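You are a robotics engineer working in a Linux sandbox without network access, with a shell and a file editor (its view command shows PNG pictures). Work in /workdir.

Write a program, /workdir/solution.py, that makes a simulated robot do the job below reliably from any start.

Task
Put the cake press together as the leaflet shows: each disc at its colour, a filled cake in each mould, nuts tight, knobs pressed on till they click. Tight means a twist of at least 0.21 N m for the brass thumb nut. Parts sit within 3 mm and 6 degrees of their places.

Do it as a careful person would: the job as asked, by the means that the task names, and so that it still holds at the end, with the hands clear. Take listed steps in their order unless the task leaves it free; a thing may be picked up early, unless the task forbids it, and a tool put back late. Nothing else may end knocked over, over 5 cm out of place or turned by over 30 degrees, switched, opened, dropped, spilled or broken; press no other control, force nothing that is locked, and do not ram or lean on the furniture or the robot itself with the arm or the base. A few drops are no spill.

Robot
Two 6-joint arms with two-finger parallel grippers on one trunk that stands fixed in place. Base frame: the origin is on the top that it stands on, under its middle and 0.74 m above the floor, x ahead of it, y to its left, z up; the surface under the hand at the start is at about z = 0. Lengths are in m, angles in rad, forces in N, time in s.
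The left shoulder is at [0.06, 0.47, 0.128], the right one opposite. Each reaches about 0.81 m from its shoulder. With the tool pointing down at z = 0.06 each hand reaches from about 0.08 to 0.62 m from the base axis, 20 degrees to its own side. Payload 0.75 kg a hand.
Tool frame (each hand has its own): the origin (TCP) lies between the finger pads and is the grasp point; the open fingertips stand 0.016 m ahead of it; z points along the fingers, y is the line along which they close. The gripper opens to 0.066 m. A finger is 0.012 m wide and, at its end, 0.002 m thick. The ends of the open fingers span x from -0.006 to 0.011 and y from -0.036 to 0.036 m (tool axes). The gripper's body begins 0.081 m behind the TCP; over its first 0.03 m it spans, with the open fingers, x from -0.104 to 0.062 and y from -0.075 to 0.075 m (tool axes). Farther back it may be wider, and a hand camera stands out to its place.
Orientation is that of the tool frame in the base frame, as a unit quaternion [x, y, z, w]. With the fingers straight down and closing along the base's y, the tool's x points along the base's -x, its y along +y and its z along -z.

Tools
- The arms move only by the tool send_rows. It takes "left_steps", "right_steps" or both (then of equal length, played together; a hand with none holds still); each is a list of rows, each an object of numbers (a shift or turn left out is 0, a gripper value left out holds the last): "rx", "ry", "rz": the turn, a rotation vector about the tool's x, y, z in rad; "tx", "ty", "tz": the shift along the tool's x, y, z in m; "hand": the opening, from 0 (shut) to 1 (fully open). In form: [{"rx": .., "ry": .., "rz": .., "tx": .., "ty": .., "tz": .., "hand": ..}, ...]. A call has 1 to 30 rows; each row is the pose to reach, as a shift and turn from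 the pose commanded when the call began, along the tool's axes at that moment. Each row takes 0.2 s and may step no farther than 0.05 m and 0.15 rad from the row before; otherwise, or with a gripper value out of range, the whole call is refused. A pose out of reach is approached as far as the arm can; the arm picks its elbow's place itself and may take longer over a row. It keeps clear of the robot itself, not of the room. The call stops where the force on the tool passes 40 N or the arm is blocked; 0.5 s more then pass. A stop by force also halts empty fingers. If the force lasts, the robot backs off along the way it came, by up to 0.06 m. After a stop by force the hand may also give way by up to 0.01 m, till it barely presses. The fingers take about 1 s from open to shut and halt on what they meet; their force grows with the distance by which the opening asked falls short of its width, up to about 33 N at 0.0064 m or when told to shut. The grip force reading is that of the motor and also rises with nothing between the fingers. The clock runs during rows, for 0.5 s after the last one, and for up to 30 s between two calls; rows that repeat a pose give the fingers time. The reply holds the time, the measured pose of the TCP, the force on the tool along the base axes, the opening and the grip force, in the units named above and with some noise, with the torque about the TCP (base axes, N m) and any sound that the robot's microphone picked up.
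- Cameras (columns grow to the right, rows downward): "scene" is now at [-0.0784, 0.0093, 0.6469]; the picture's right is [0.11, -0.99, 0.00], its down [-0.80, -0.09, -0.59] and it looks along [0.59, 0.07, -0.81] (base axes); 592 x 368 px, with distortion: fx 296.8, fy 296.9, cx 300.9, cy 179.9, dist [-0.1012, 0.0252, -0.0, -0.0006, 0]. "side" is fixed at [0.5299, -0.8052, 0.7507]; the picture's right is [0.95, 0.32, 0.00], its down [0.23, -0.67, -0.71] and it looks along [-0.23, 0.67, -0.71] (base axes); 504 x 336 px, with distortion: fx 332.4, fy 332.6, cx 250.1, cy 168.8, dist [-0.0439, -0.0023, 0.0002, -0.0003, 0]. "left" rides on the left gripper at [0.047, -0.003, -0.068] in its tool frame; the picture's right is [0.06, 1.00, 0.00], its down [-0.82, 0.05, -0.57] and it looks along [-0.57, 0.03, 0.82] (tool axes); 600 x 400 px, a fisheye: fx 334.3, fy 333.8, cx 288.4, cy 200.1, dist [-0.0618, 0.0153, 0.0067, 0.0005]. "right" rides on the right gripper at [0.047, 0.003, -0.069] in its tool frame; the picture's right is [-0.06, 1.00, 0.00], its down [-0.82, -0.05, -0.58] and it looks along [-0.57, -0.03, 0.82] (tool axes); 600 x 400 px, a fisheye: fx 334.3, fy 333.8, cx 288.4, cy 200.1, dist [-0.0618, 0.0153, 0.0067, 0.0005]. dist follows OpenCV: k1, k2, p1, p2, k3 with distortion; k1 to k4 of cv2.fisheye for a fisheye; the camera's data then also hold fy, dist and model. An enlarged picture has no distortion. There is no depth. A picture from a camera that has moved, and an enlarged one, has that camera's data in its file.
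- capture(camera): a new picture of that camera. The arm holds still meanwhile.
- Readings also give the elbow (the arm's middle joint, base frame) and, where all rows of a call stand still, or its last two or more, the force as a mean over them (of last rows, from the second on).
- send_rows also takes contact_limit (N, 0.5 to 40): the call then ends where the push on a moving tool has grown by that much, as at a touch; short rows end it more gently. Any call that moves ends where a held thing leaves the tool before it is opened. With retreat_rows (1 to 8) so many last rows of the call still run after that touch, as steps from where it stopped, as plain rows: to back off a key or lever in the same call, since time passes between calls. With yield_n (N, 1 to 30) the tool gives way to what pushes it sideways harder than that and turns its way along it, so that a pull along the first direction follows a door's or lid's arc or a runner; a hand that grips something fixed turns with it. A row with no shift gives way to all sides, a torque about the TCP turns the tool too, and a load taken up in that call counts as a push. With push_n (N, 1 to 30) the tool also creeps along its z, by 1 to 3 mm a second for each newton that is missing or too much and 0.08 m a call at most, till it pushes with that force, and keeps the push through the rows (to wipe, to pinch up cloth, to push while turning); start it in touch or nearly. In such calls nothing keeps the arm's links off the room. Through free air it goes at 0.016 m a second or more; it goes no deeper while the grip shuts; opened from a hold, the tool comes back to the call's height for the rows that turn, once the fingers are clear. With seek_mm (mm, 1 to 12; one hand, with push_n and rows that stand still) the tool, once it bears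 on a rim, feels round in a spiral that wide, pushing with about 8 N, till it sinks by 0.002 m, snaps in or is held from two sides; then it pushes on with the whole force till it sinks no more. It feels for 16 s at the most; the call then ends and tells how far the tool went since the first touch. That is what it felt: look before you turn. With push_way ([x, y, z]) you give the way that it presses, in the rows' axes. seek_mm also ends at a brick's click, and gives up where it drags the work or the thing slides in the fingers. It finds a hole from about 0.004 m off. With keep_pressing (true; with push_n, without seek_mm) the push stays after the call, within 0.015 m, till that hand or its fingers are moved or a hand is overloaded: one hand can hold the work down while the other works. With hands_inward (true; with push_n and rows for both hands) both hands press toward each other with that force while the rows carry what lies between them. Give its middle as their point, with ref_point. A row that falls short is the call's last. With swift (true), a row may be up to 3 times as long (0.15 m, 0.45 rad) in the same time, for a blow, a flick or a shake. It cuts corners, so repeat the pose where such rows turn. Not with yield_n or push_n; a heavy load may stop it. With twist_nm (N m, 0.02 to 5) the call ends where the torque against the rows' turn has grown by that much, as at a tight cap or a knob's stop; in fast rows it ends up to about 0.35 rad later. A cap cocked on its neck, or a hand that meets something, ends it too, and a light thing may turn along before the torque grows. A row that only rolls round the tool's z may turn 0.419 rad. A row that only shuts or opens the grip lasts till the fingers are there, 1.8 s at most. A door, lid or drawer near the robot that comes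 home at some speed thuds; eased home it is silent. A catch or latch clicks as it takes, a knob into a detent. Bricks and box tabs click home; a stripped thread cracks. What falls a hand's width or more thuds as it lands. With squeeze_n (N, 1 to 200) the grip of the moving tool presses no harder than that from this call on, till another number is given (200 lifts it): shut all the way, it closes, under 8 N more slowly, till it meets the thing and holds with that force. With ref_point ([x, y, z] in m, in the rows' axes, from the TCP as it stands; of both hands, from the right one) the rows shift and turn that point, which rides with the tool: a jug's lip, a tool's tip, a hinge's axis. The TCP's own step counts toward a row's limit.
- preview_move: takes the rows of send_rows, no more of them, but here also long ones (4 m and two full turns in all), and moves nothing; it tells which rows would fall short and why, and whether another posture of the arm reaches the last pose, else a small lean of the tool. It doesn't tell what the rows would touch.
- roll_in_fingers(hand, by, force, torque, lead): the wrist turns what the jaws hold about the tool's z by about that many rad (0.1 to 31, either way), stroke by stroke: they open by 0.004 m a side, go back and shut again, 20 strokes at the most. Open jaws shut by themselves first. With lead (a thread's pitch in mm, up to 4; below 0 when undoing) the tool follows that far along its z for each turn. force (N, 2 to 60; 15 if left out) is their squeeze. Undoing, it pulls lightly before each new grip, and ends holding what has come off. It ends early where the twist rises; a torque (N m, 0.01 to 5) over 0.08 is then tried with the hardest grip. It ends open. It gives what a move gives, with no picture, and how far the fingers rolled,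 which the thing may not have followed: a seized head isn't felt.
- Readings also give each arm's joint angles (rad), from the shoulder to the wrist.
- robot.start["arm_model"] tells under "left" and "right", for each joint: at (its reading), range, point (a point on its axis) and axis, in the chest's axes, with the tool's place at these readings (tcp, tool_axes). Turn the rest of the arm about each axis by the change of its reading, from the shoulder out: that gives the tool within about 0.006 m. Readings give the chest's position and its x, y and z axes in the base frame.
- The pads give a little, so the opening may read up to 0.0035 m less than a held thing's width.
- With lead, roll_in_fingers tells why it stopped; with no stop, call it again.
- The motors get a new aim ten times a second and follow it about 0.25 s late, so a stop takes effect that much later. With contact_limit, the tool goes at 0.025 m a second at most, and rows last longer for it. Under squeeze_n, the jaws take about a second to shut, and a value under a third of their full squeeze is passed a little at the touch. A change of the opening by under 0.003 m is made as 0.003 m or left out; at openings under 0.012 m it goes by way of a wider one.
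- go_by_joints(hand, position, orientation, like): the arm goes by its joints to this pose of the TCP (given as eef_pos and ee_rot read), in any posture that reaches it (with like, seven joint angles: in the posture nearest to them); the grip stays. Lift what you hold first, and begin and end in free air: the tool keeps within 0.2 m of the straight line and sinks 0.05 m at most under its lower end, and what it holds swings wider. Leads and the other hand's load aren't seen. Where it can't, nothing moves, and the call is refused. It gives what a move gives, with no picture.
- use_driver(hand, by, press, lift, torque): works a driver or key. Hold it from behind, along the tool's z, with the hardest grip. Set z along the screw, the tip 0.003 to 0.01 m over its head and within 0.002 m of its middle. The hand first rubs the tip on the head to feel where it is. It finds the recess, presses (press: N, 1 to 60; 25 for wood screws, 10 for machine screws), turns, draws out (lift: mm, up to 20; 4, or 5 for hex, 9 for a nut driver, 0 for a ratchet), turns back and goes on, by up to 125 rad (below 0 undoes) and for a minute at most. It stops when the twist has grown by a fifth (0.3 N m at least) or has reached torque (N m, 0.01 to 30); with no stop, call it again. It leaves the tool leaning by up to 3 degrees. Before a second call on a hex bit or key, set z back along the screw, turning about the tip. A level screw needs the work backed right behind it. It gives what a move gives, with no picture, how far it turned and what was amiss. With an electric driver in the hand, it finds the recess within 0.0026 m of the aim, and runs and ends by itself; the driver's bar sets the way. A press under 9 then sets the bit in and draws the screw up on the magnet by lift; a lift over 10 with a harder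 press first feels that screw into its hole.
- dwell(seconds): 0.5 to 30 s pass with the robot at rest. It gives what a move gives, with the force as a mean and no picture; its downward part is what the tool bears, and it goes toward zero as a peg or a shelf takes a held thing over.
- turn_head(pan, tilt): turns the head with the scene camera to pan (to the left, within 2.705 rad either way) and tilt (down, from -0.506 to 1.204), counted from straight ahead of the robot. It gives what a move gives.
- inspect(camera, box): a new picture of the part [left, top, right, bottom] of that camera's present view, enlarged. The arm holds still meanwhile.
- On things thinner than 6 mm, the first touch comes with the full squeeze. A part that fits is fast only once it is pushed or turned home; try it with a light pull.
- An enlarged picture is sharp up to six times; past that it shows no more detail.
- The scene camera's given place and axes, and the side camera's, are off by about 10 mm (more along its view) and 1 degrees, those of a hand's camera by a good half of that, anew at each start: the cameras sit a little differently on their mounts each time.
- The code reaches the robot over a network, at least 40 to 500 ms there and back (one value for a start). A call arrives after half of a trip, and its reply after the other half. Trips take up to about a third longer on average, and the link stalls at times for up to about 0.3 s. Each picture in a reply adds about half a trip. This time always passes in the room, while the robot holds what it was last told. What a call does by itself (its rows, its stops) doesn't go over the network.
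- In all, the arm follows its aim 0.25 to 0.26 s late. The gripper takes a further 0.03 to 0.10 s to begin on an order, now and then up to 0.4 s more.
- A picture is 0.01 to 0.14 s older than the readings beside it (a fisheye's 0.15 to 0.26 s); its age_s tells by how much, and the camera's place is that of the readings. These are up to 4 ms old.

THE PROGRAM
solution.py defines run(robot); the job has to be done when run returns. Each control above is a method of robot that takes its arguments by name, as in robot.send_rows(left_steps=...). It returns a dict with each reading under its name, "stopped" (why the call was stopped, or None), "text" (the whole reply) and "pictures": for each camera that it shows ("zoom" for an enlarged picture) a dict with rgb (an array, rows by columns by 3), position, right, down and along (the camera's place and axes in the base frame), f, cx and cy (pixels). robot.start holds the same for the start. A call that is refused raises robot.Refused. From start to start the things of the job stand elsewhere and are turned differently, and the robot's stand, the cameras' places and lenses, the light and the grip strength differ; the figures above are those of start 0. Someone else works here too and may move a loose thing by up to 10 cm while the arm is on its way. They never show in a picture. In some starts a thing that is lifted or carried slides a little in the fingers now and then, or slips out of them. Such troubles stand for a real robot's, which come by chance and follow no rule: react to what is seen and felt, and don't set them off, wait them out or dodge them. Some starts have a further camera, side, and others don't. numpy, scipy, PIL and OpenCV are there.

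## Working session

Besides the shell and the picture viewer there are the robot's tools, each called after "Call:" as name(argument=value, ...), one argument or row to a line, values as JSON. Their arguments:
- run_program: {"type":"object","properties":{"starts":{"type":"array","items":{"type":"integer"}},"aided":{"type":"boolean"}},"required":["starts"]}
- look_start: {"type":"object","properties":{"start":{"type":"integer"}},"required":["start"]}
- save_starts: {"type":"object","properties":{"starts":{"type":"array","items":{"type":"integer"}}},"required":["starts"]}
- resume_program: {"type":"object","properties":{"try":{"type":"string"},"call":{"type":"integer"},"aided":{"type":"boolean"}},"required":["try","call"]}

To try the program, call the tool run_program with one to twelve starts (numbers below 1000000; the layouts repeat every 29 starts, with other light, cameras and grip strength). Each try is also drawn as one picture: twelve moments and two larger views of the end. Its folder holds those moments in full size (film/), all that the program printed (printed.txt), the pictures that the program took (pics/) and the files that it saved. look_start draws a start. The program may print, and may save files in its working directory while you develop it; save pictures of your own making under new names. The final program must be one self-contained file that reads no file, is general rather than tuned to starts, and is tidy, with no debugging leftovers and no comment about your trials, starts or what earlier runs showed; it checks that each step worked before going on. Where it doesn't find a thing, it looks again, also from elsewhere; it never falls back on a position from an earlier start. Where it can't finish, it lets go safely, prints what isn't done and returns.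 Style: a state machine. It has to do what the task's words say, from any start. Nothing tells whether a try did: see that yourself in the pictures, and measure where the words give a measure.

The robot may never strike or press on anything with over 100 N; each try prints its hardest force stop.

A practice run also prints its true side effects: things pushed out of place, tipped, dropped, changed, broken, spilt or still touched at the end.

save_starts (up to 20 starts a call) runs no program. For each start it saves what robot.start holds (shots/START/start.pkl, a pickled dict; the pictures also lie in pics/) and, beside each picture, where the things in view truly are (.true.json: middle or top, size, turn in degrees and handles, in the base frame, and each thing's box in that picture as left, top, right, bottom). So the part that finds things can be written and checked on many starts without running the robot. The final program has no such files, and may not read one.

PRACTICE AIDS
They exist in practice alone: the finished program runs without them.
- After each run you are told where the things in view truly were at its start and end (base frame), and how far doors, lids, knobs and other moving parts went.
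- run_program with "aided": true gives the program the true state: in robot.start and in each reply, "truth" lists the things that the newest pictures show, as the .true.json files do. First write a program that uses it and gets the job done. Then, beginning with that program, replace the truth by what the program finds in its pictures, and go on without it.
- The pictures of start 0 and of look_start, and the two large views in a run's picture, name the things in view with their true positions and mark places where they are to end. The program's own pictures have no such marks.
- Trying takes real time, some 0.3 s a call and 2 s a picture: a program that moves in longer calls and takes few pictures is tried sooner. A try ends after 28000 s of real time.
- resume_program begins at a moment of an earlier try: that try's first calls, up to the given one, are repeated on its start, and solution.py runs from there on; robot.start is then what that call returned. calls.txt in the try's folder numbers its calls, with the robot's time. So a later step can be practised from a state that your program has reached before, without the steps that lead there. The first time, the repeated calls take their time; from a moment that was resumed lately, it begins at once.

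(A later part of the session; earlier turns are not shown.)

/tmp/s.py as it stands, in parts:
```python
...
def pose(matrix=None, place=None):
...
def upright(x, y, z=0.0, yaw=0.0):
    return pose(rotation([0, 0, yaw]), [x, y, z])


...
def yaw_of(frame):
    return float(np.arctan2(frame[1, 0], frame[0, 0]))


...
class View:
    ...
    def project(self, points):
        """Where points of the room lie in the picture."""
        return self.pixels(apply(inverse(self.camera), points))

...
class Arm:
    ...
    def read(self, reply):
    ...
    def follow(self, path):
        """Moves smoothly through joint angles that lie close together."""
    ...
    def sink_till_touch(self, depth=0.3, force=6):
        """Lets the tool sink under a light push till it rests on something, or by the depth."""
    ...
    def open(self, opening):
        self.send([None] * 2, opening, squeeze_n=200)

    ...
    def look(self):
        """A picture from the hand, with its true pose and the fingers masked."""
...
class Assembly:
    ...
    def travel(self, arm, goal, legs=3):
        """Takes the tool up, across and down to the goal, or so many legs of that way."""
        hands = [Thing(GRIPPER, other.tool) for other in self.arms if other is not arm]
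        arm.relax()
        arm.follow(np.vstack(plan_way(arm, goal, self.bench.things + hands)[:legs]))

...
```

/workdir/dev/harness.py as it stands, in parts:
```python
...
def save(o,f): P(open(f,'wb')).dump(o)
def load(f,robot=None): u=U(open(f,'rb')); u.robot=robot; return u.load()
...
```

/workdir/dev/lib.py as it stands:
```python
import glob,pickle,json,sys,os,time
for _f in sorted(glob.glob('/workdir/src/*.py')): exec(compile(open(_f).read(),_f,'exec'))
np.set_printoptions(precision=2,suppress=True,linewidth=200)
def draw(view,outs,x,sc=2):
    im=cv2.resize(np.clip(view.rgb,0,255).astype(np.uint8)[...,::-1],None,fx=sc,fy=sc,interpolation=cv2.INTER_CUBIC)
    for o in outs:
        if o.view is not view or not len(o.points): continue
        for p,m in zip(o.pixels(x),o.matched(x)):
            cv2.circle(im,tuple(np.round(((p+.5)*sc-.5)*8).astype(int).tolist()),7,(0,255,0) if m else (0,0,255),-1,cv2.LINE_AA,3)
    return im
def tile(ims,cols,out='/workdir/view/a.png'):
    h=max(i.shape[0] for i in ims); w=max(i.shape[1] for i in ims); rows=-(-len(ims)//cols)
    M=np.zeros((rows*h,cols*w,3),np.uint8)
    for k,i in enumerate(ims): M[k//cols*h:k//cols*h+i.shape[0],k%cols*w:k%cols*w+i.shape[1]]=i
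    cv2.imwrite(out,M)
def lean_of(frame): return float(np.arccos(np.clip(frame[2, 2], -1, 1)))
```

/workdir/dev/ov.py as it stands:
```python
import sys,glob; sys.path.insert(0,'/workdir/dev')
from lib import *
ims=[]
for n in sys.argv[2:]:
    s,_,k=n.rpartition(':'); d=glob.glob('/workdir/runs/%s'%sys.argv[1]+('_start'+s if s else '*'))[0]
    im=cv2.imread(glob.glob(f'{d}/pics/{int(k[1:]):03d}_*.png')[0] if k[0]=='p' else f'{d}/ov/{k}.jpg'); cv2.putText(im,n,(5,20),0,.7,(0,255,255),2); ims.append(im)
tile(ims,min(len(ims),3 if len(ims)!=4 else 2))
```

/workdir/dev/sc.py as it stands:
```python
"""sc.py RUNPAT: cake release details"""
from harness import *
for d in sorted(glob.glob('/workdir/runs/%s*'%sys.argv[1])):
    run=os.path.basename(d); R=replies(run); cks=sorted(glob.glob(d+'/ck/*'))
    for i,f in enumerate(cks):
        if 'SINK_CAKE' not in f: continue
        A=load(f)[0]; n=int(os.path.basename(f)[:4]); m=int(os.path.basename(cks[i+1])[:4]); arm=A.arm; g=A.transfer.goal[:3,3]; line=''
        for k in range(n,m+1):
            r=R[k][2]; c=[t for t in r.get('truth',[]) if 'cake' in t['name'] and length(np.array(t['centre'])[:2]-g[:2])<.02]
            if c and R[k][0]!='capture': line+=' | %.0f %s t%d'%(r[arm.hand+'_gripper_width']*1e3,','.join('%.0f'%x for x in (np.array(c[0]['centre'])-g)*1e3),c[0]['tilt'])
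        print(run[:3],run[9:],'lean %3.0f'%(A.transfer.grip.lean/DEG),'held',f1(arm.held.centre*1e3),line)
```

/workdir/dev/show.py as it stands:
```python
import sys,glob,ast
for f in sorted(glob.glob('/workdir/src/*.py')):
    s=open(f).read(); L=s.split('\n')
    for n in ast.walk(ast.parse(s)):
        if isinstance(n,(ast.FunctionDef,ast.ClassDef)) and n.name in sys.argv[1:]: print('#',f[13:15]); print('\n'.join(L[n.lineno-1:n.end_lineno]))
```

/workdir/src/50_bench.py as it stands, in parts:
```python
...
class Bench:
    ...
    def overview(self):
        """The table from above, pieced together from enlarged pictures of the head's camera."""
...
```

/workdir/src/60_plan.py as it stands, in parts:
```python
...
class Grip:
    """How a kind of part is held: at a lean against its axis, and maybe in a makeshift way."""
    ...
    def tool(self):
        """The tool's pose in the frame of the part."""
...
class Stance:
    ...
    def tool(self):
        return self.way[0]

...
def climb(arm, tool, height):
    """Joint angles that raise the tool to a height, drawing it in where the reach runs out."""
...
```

```bash
cd /workdir/dev
python show.py cake_shape; python ov.py 070_start170 2 6 11 33; ls ../runs | grep "^059"; ls ../runs/059_start4/ | head
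```

```text
# 25
def cake_shape(radius, widest, squash=1.0):
    slope = np.arange(-90, 91, 10) * DEG
    shape = Shape(roughness=2).cylinder(24, 0, 26, outlined=False)
    return shape.turned(radius - 8 + 8 * np.cos(slope), widest + 13 * np.sin(slope), squash)
059_start0
059_start1
059_start3
059_start4
ck
ov
```

View /workdir/view/a.png

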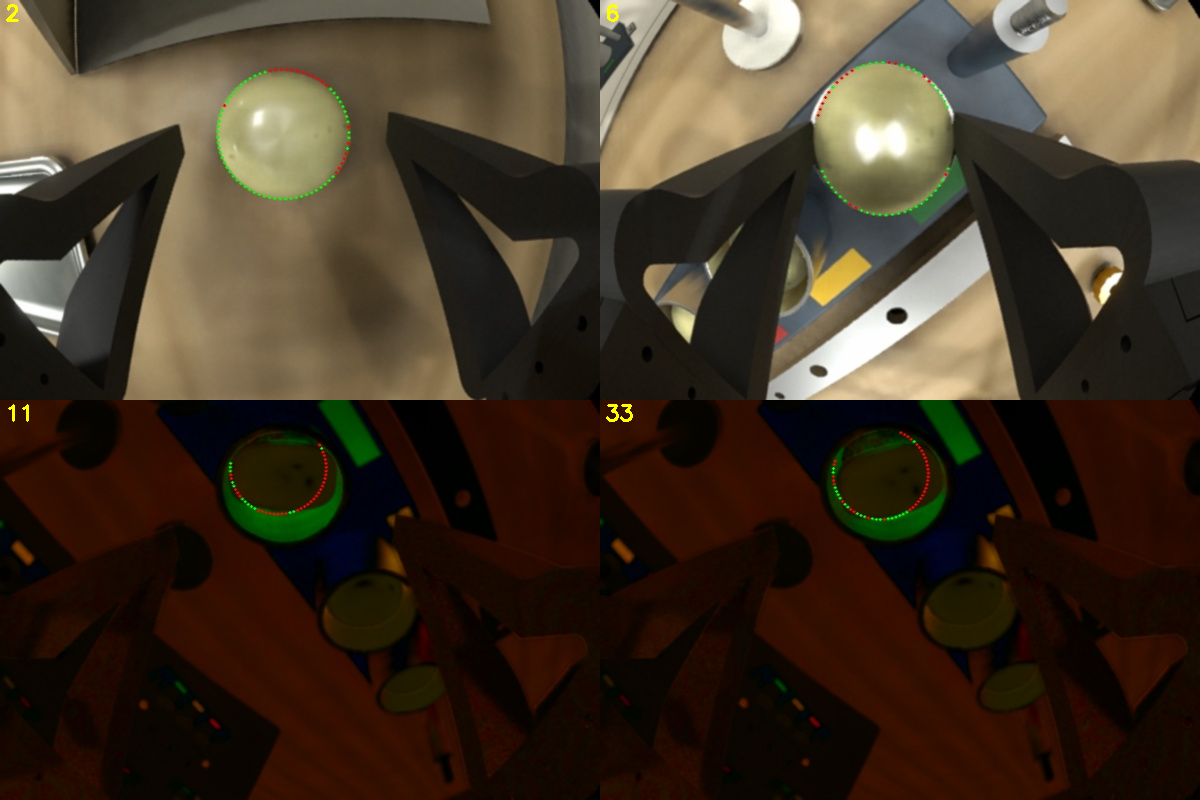

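```bash
cd /workdir/dev; sed -n '487,495p' ../runs/070_start170/calls.txt | cut -c1-120; grep -c . ../runs/070_start170/calls.txt; cat > script.py <<'E'
arm=A.arm; b=A.bench; arm.read(spy.r.start); arm.command=None; spy.n=492; views=[]
def truth():
    return [t for t in spy.last['truth'] if 'cake' in t['name'] and t['centre'][1]<0.03][0]
def shot(tag):
    v=arm.look(); t=truth(); views.append((tag,v,t,arm.tool,arm.opening)); print(tag,'w %.1f'%(arm.opening*1e3),t['centre'],t['tilt'],t.get('turn'),[k for k in t])
arm.follow(climb(arm,arm.tool,arm.tool[2,3]+.06)); shot('held')
spot=np.array([.27,-.22,0]); yaw=yaw_of(arm.tool)
T=upright(*spot,yaw+np.pi)@pose(DOWNWARD,(0,0,.075)); T=pose(arm.tool[:3,:3],spot+(0,0,.08))
A.travel(arm,T); shot('over')
arm.sink_till_touch(.05,3); shot('down')
arm.open(.04); shot('open'); arm.follow(climb(arm,arm.tool,.09)); shot('clear')
arm.open(.066)
def around(tag):
    c=np.array(truth()['centre'])
    for head,lean,h in ((0,0,.04),(40,-30,.04),(80,30,.04),(120,40,.03),(40,40,.03),(80,0,.012)):
        g=Grip(CAKE,lean*DEG); T=upright(c[0],c[1],h+.01,head*DEG)@g.tool
        try: A.travel(arm,T); shot('%s %d %d'%(tag,head,lean))
        except Setback as e: print(e)
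around('edge')
A.use(None); plan=b.overview(); plan._directions={}
save((views,plan,b),'views.pkl')
E
echo "070_start170 0489_SINK" > resume.txt
```

```text
487 846.0 s send_rows
488 847.3 s send_rows
489 847.4 s capture
490 849.4 s send_rows
491 850.4 s send_rows
492 853.4 s send_rows
493 855.6 s send_rows
494 857.8 s send_rows
495 858.6 s go_by_joints
638
```

Call:
resume_program(
  try="070_start170",
  call=492,
  aided=true,
)

```text
start 170: the program ran to its end; ended at 942 s after 54 calls; force stops 0; side effects: none; picture: runs/071_start170/film.png
truly, at the start (base frame, m): red pattern disc middle [0.375, 0.375, 0.007], turned -65.0 degrees; tall ring mould middle [0.285, 0.484, 0.025], turned 4.0 degrees; filled cake middle [0.283, -0.291, 0.017], turned -92.0 degrees; plunger middle [0.06, 0.096, 0.057], turned 83.0 degrees; yellow pattern disc middle [0.549, 0.3, 0.007], turned 170.0 degrees; tall ring mould middle [0.376, 0.468, 0.025], turned 160.0 degrees; filled cake middle [0.358, -0.294, 0.017], turned -22.0 degrees; plunger middle [0.389, -0.119, 0.057], turned -163.0 degrees; green pattern disc middle [0.246, 0.313, 0.007], turned 93.0 degrees; tall ring mould middle [0.55, 0.451, 0.025], turned 136.0 degrees; filled cake middle [0.433, -0.297, 0.017], turned 48.0 degrees; plunger middle [0.398, -0.007, 0.057], turned 116.0 degrees; guide bar middle [0.21, 0.059, 0.006], turned -89.0 degrees; black knob middle [0.082, 0.289, 0.014], turned 88.0 degrees; black knob middle [0.006, 0.286, 0.014], turned -85.0 degrees; black knob middle [0.217, 0.42, 0.014], turned -161.0 degrees
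truly, at the end (base frame, m): tall ring mould middle [0.3, -0.017, 0.041], turned -56.0 degrees; filled cake middle [0.299, 0.148, 0.043], turned 113.0 degrees; plunger middle [0.06, 0.096, 0.057], turned 83.0 degrees; tall ring mould middle [0.3, 0.066, 0.041], turned 101.0 degrees; filled cake middle [0.299, 0.066, 0.043], turned 29.0 degrees; plunger middle [0.389, -0.119, 0.057], turned -163.0 degrees; green pattern disc middle [0.3, -0.017, 0.023], turned 43.0 degrees; tall ring mould middle [0.3, 0.148, 0.041], turned 88.0 degrees; filled cake middle [0.221, -0.203, 0.013], turned -140.0 degrees; plunger middle [0.398, -0.007, 0.057], turned 116.0 degrees; guide bar middle [0.21, 0.059, 0.006], turned -89.0 degrees; black knob middle [0.082, 0.289, 0.014], turned 88.0 degrees; black knob middle [0.006, 0.286, 0.014], turned -85.0 degrees; black knob middle [0.217, 0.42, 0.014], turned -161.0 degrees; brass thumb nut middle [0.107, -0.068, 0.009], turned -116.0 degrees; brass thumb nut middle [0.123, -0.153, 0.009], turned 163.0 degrees
held w 22.4 [0.302, -0.017, 0.113] 91 None ['name', 'centre', 'size', 'yaw', 'tilt', 'foot_top_z']
over w 22.4 [0.276, -0.226, 0.056] 91 None ['name', 'centre', 'size', 'yaw', 'tilt', 'foot_top_z']
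down w 22.4 [0.275, -0.227, 0.033] 89 None ['name', 'centre', 'size', 'yaw', 'tilt', 'foot_top_z']
open w 39.4 [0.275, -0.223, 0.031] 81 None ['name', 'centre', 'size', 'yaw', 'tilt', 'foot_top_z']
clear w 39.4 [0.221, -0.203, 0.013] 180 None ['name', 'centre', 'size', 'yaw', 'tilt', 'foot_top_z']
edge 0 0 w 65.6 [0.221, -0.203, 0.013] 180 None ['name', 'centre', 'size', 'yaw', 'tilt', 'foot_top_z']
edge 40 -30 w 65.6 [0.221, -0.203, 0.013] 180 None ['name', 'centre', 'size', 'yaw', 'tilt', 'foot_top_z']
edge 80 30 w 65.6 [0.221, -0.203, 0.013] 180 None ['name', 'centre', 'size', 'yaw', 'tilt', 'foot_top_z']
edge 120 40 w 65.6 [0.221, -0.203, 0.013] 180 None ['name', 'centre', 'size', 'yaw', 'tilt', 'foot_top_z']
edge 40 40 w 65.6 [0.221, -0.203, 0.013] 180 None ['name', 'centre', 'size', 'yaw', 'tilt', 'foot_top_z']
edge 80 0 w 65.6 [0.221, -0.203, 0.013] 180 None ['name', 'centre', 'size', 'yaw', 'tilt', 'foot_top_z']
```

```bash
cd /workdir/dev; cat > vcake.py <<'E'
from harness import *
views,plan,b=load('/workdir/runs/071_start170/views.pkl'); ims=[]
for tag,v,t,tool,op in views:
    if tag in('over','down','clear'): continue
    p=v.project(np.array([t['centre']]))[0].astype(int); im=np.pad(np.uint8(np.clip(v.rgb*255,0,255)),((110,110),(110,110),(0,0)))
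    im=cv2.resize(im[p[1]+10:p[1]+210,p[0]+10:p[0]+210,::-1],None,fx=1.7,fy=1.7); cv2.putText(im,tag,(4,16),0,.55,(0,255,255),1); ims.append(im)
print(views[0][2])
cv2.imwrite('/workdir/view/a.png',np.vstack([np.hstack(ims[i:i+4]) for i in (0,4)]))
E
python vcake.py
```

```text
{'name': 'filled cake', 'centre': [0.302, -0.017, 0.113], 'size': [0.048, 0.048, 0.026], 'yaw': -36.0, 'tilt': 91, 'foot_top_z': [0.079, 0.147]}
```

View /workdir/view/a.png

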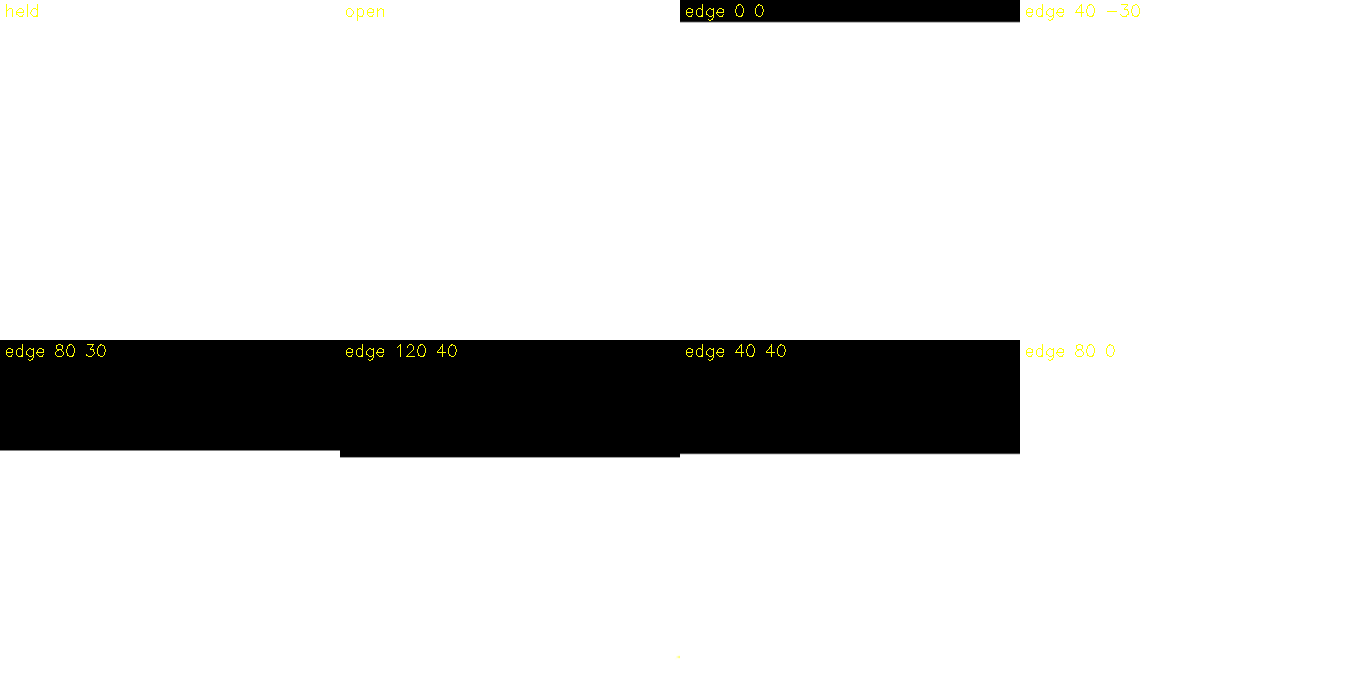

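```bash
cd /workdir/dev; sed -i 's/v.rgb\*255/v.rgb/' vcake.py; python vcake.py >/dev/null
```

```text
(no output)
```

View /workdir/view/a.png

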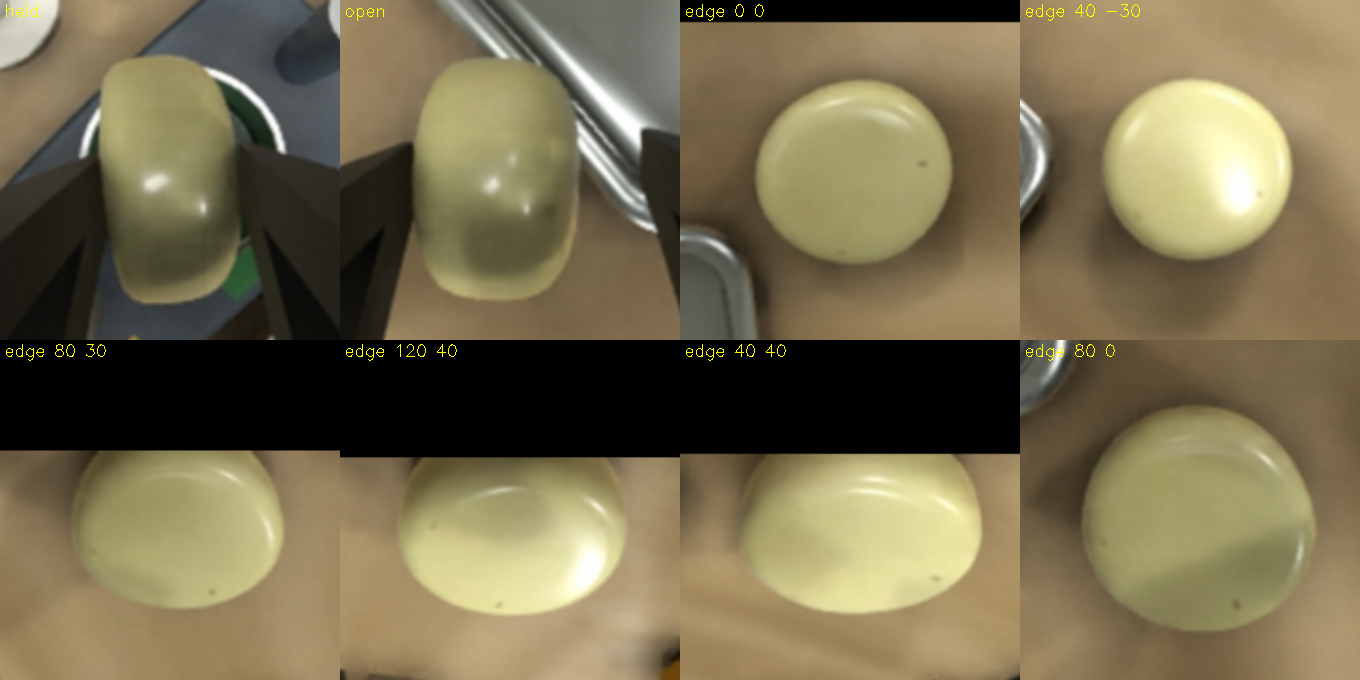

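```bash
cd /workdir/dev; python show.py View Outline fit yaw_of silhouette | grep -v '^\s*$' | cut -c1-130
```

```text
# 10
def yaw_of(frame):
    return float(np.arctan2(frame[1, 0], frame[0, 0]))
# 20
    def silhouette(self, eye):
        """Evenly spaced points round the smooth body as seen from the eye, and the tangents there."""
        sight = self.skin.mean(0) - eye
        across = np.linalg.svd(sight[None])[2][1:]
        flat = (self.skin - eye) @ across.T * (sight @ sight / ((self.skin - eye) @ sight))[:, None] / MM
        rim = cv2.convexHull(np.float32(flat), returnPoints=False)[:, 0]
        rim = np.r_[rim, rim[0]]
        way = np.r_[0, np.cumsum(length(np.diff(flat[rim], axis=0)))]
        steps = np.linspace(0, way[-1], int(way[-1] / self.spacing), endpoint=False)
        points = np.array([np.interp(steps, way, values) for values in self.skin[rim].T]).T
        rays = unit(points - eye)
        return points, unit(np.roll(rays, -1, 0) - np.roll(rays, 1, 0))
# 30
class View:
    """A picture with its lens, the pose given for its camera and the best estimate of that pose."""
    def __init__(self, picture, blur=0.7):
        self.rgb = cv2.GaussianBlur(np.asarray(picture["rgb"], np.float32), (0, 0), blur)
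        self.size = np.array(self.rgb.shape[1::-1])
        self.focal = np.array([picture["f"], picture.get("fy", picture["f"])])
        self.centre = np.array([picture["cx"], picture["cy"]])
        self.model = picture.get("model")
        self.dist = np.array(picture.get("dist", np.zeros(5)), float)
        axes = np.array([picture["right"], picture["down"], picture["along"]]).T
        self.given = pose(Rotation.from_matrix(axes).as_matrix(), picture["position"])
        self.camera = self.given
        self.blocked = np.zeros(self.rgb.shape[:2], bool)   # covered by the robot
        self.changed = np.zeros(self.rgb.shape[:2], bool)   # not as at the start, for no known reason
        self._directions = {}
    @cached_property
    def gain(self):
        """The factors that give the table's wood its known colour."""
        colours = self.rgb[~self.blocked][::17]
        warm = colours[colours[:, 0] > 1.2 * colours[:, 2] + 10]
        return WOOD / np.median(warm if len(warm) else colours, 0)
    def pixels(self, points):
        """Where points of the camera's frame lie in the picture."""
        x, y, z = np.moveaxis(points, -1, 0)
        k = self.dist
        if self.model == "fisheye":
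            radius = np.maximum(np.hypot(x, y), 1e-12)
            angle = np.minimum(np.arctan2(radius, z), 1.5)
            scale = angle * np.polyval([k[3], k[2], k[1], k[0], 1], angle ** 2) / radius
            x, y = x * scale, y * scale
        else:
            x, y = x / np.maximum(z, 1e-3), y / np.maximum(z, 1e-3)
            if self.model:
                square = np.minimum(x * x + y * y, 4.0)
                scale = np.polyval([k[4], k[1], k[0], 1], square)
                x, y = (x * scale + 2 * k[2] * x * y + k[3] * (square + 2 * x * x),
                        y * scale + 2 * k[3] * x * y + k[2] * (square + 2 * y * y))
        return np.stack([x, y], -1) * self.focal + self.centre
    def project(self, points):
        """Where points of the room lie in the picture."""
        return self.pixels(apply(inverse(self.camera), points))
    def rays(self, pixels):
        """The directions, in the camera's frame, in which pixels look."""
        flat = (np.asarray(pixels, float).reshape(-1, 2) - self.centre) / self.focal
        if self.model == "fisheye":
            radius = angle = length(flat)
            for _ in range(8):
                angle = radius / np.polyval([*self.dist[::-1], 1], angle ** 2)
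            return np.c_[unit(flat) * np.sin(angle)[:, None], np.cos(angle)]
        if self.model:
            flat = cv2.undistortPointsIter(flat[:, None], np.eye(3), self.dist, None, None,
                                           (cv2.TERM_CRITERIA_COUNT, 30, 0))[:, 0]
        return unit(np.c_[flat, np.ones(len(flat))])
    def on_level(self, pixels, height):
        """The points of the room at that height which the pixels show."""
        rays, eye = self.rays(pixels) @ self.camera[:3, :3].T, self.camera[:3, 3]
        return eye + rays * (height - eye[2]) / rays[:, 2:]
    def shows(self, pixels, border=3):
        """Which pixels are in the picture and not covered by the robot."""
        inside = ((pixels > border) & (pixels < self.size - 1 - border)).all(-1)
        spots = np.clip(np.round(pixels), 0, self.size - 1).astype(int)
        return inside & ~self.blocked[spots[..., 1], spots[..., 0]]
    def close_to(self, point):
        """Whether the picture shows details of less than a millimetre there."""
        return self.focal[0] * MM > 1.8 * length(point - self.camera[:3, 3])
    def unshaded(self):
        """The view with nothing but its hues, so that light and shade make no edges."""
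        view = copy(self)
        levels = np.log(cv2.GaussianBlur(self.rgb, (0, 0), 0.7) + 6)
        view.rgb, view._directions = 250 * (levels - levels.mean(-1, keepdims=True)), {}
        return view
    def without_relief(self):
        """The view without thin bright lines, such as the ridges of a pattern."""
        view, brush = copy(self), cv2.getStructuringElement(cv2.MORPH_ELLIPSE, (9, 9))
        view.rgb, view._directions = cv2.morphologyEx(self.rgb, cv2.MORPH_OPEN, brush), {}
        return view
    def directions(self, blur):
        if blur not in self._directions:
            field = edge_directions(self.rgb)
            field[self.blocked] = 0
            self._directions[blur] = cv2.GaussianBlur(field, (0, 0), blur)
        return self._directions[blur]
    def agreement(self, pixels, normals, blur):
        """How well the picture's edges near the pixels run across the normals."""
        x, y = np.moveaxis(normals, -1, 0)
        cos, sin = np.moveaxis(sample(self.directions(blur), pixels), -1, 0)
        return ((x * x - y * y) * cos + 2 * x * y * sin) / (x * x + y * y + 1e-18)
    def edges_near(self, pixels, normals, reach):
        """For each pixel, the offset along its normal to the best edge, and that edge's weight."""
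        steps = np.arange(-np.ceil(reach) - 1, np.ceil(reach) + 1.1, 0.5)
        line = pixels[:, None] + steps[:, None] * normals[:, None]
        aside = (normals[:, ::-1] * (1, -1))[:, None]
        left, middle, right = (sample(self.rgb, line + side * aside) for side in (-1, 0, 1))
        profile = (left + middle + right) / 3
        across = length(profile[:, 2:] - profile[:, :-2])
        along = length(right - left)[:, 2:-2] / 2
        before, peak, after = across[:, :-2], across[:, 1:-1], across[:, 2:]
        steps = steps[2:-2]
        is_edge = (peak >= before) & (peak > after) & (peak > 2.5) & (along < 0.6 * peak)
        merit = is_edge * np.sqrt(peak) * np.exp(-(steps / reach) ** 2)
        best = np.arange(len(pixels)), merit.argmax(1)
        bend = np.minimum(before[best] - 2 * peak[best] + after[best], -1e-6)
        offset = steps[best[1]] + np.clip(0.25 * (before[best] - after[best]) / bend, -0.5, 0.5)
        return offset, is_edge[best] * peak[best] ** 2 / (peak[best] ** 2 + 36)
# 30
class Outline:
    """The edges of a shape in one view; placing maps the unknowns to its pose before the camera."""
    def __init__(self, view, points, tangents, placing):
        self.view, self.points, self.tangents, self.placing = view, points, tangents, placing
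    def thinned(self, count):
        step = max(1, len(self.points) // count)
        return Outline(self.view, self.points[::step], self.tangents[::step], self.placing)
    def pixels(self, unknowns):
        return self.view.pixels(apply(self.placing(unknowns), self.points))
    def drawn(self, unknowns):
        """The outline's pixels and its normals there."""
        frame = self.placing(unknowns)
        pixels = self.view.pixels(apply(frame, self.points))
        ahead = self.view.pixels(apply(frame, self.points + 1e-5 * self.tangents))
        return pixels, unit(ahead - pixels)[:, ::-1] * (1, -1)
    def likeness(self, trials, blur):
        """How well the outline runs along edges of the picture, for each trial of the unknowns."""
        scores = []
        ends = np.stack([self.points, self.points + 1e-5 * self.tangents])[:, None]
        for batch in np.array_split(trials, len(trials) // 500 + 1):
            frames = np.array([self.placing(trial) for trial in batch])
            pixels, ahead = self.view.pixels(ends @ frames[:, :3, :3].transpose(0, 2, 1)
                                             + frames[:, None, :3, 3])
            scores.append(self.view.agreement(pixels, (ahead - pixels)[..., ::-1] * (1, -1), blur).sum(1))
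        return np.concatenate(scores)
    def promising(self, trials, blur, count):
        """The trials that look most like the picture, each well apart from the better ones."""
        chosen = []
        for trial in trials[np.argsort(-self.likeness(trials, blur))[:40 * count]]:
            if len(chosen) < count and all(length(self.pixels(trial) - self.pixels(other)).mean() > 2 * blur
                                           for other in chosen):
                chosen.append(trial)
        return chosen
    def matched(self, unknowns, within=1.2):
        """Which of the outline's points have an edge of the picture at them."""
        offset, weight = self.view.edges_near(*self.drawn(unknowns), 2 * within)
        return (np.abs(offset) < within) & (weight > 0.2)
# 30
def fit(outlines, start, spread, reaches):
    """Draws the outlines onto the edges near them, searching less far in each round.
    spread holds the standard deviations of the unknowns about zero.
    Returns the unknowns and their covariance.
    """
    unknowns = np.array(start, float)
    prior = np.diag(np.asarray(spread, float) ** -2.0)
    information = prior
    outlines = [outline for outline in outlines if len(outline.points)]
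    for reach in reaches if outlines else ():
        slopes, offsets, weights = [], [], []
        for outline in outlines:
            pixels, normals = outline.drawn(unknowns)
            offset, weight = outline.view.edges_near(pixels, normals, reach)
            moved = [outline.pixels(unknowns + step) for step in 1e-6 * np.eye(len(unknowns))]
            slopes.append(((np.array(moved) - pixels) * normals).sum(-1).T / 1e-6)
            offsets.append(offset)
            weights.append(weight * outline.view.shows(pixels))
        slopes, offsets, weights = np.vstack(slopes), np.hstack(offsets), np.hstack(weights)
        step = np.zeros(len(unknowns))
        for scale in np.array([1.0, 0.6, 0.4, 0.3, 0.3]) * reach:
            trust = weights / (1 + ((offsets - slopes @ step) / scale) ** 2) ** 2
            weighted = slopes.T * trust / max(1.0, reach / 2) ** 2
            information = weighted @ slopes + prior
            step = np.linalg.solve(information, weighted @ offsets - prior @ unknowns)
        unknowns += step
    return unknowns, np.linalg.inv(information)
```

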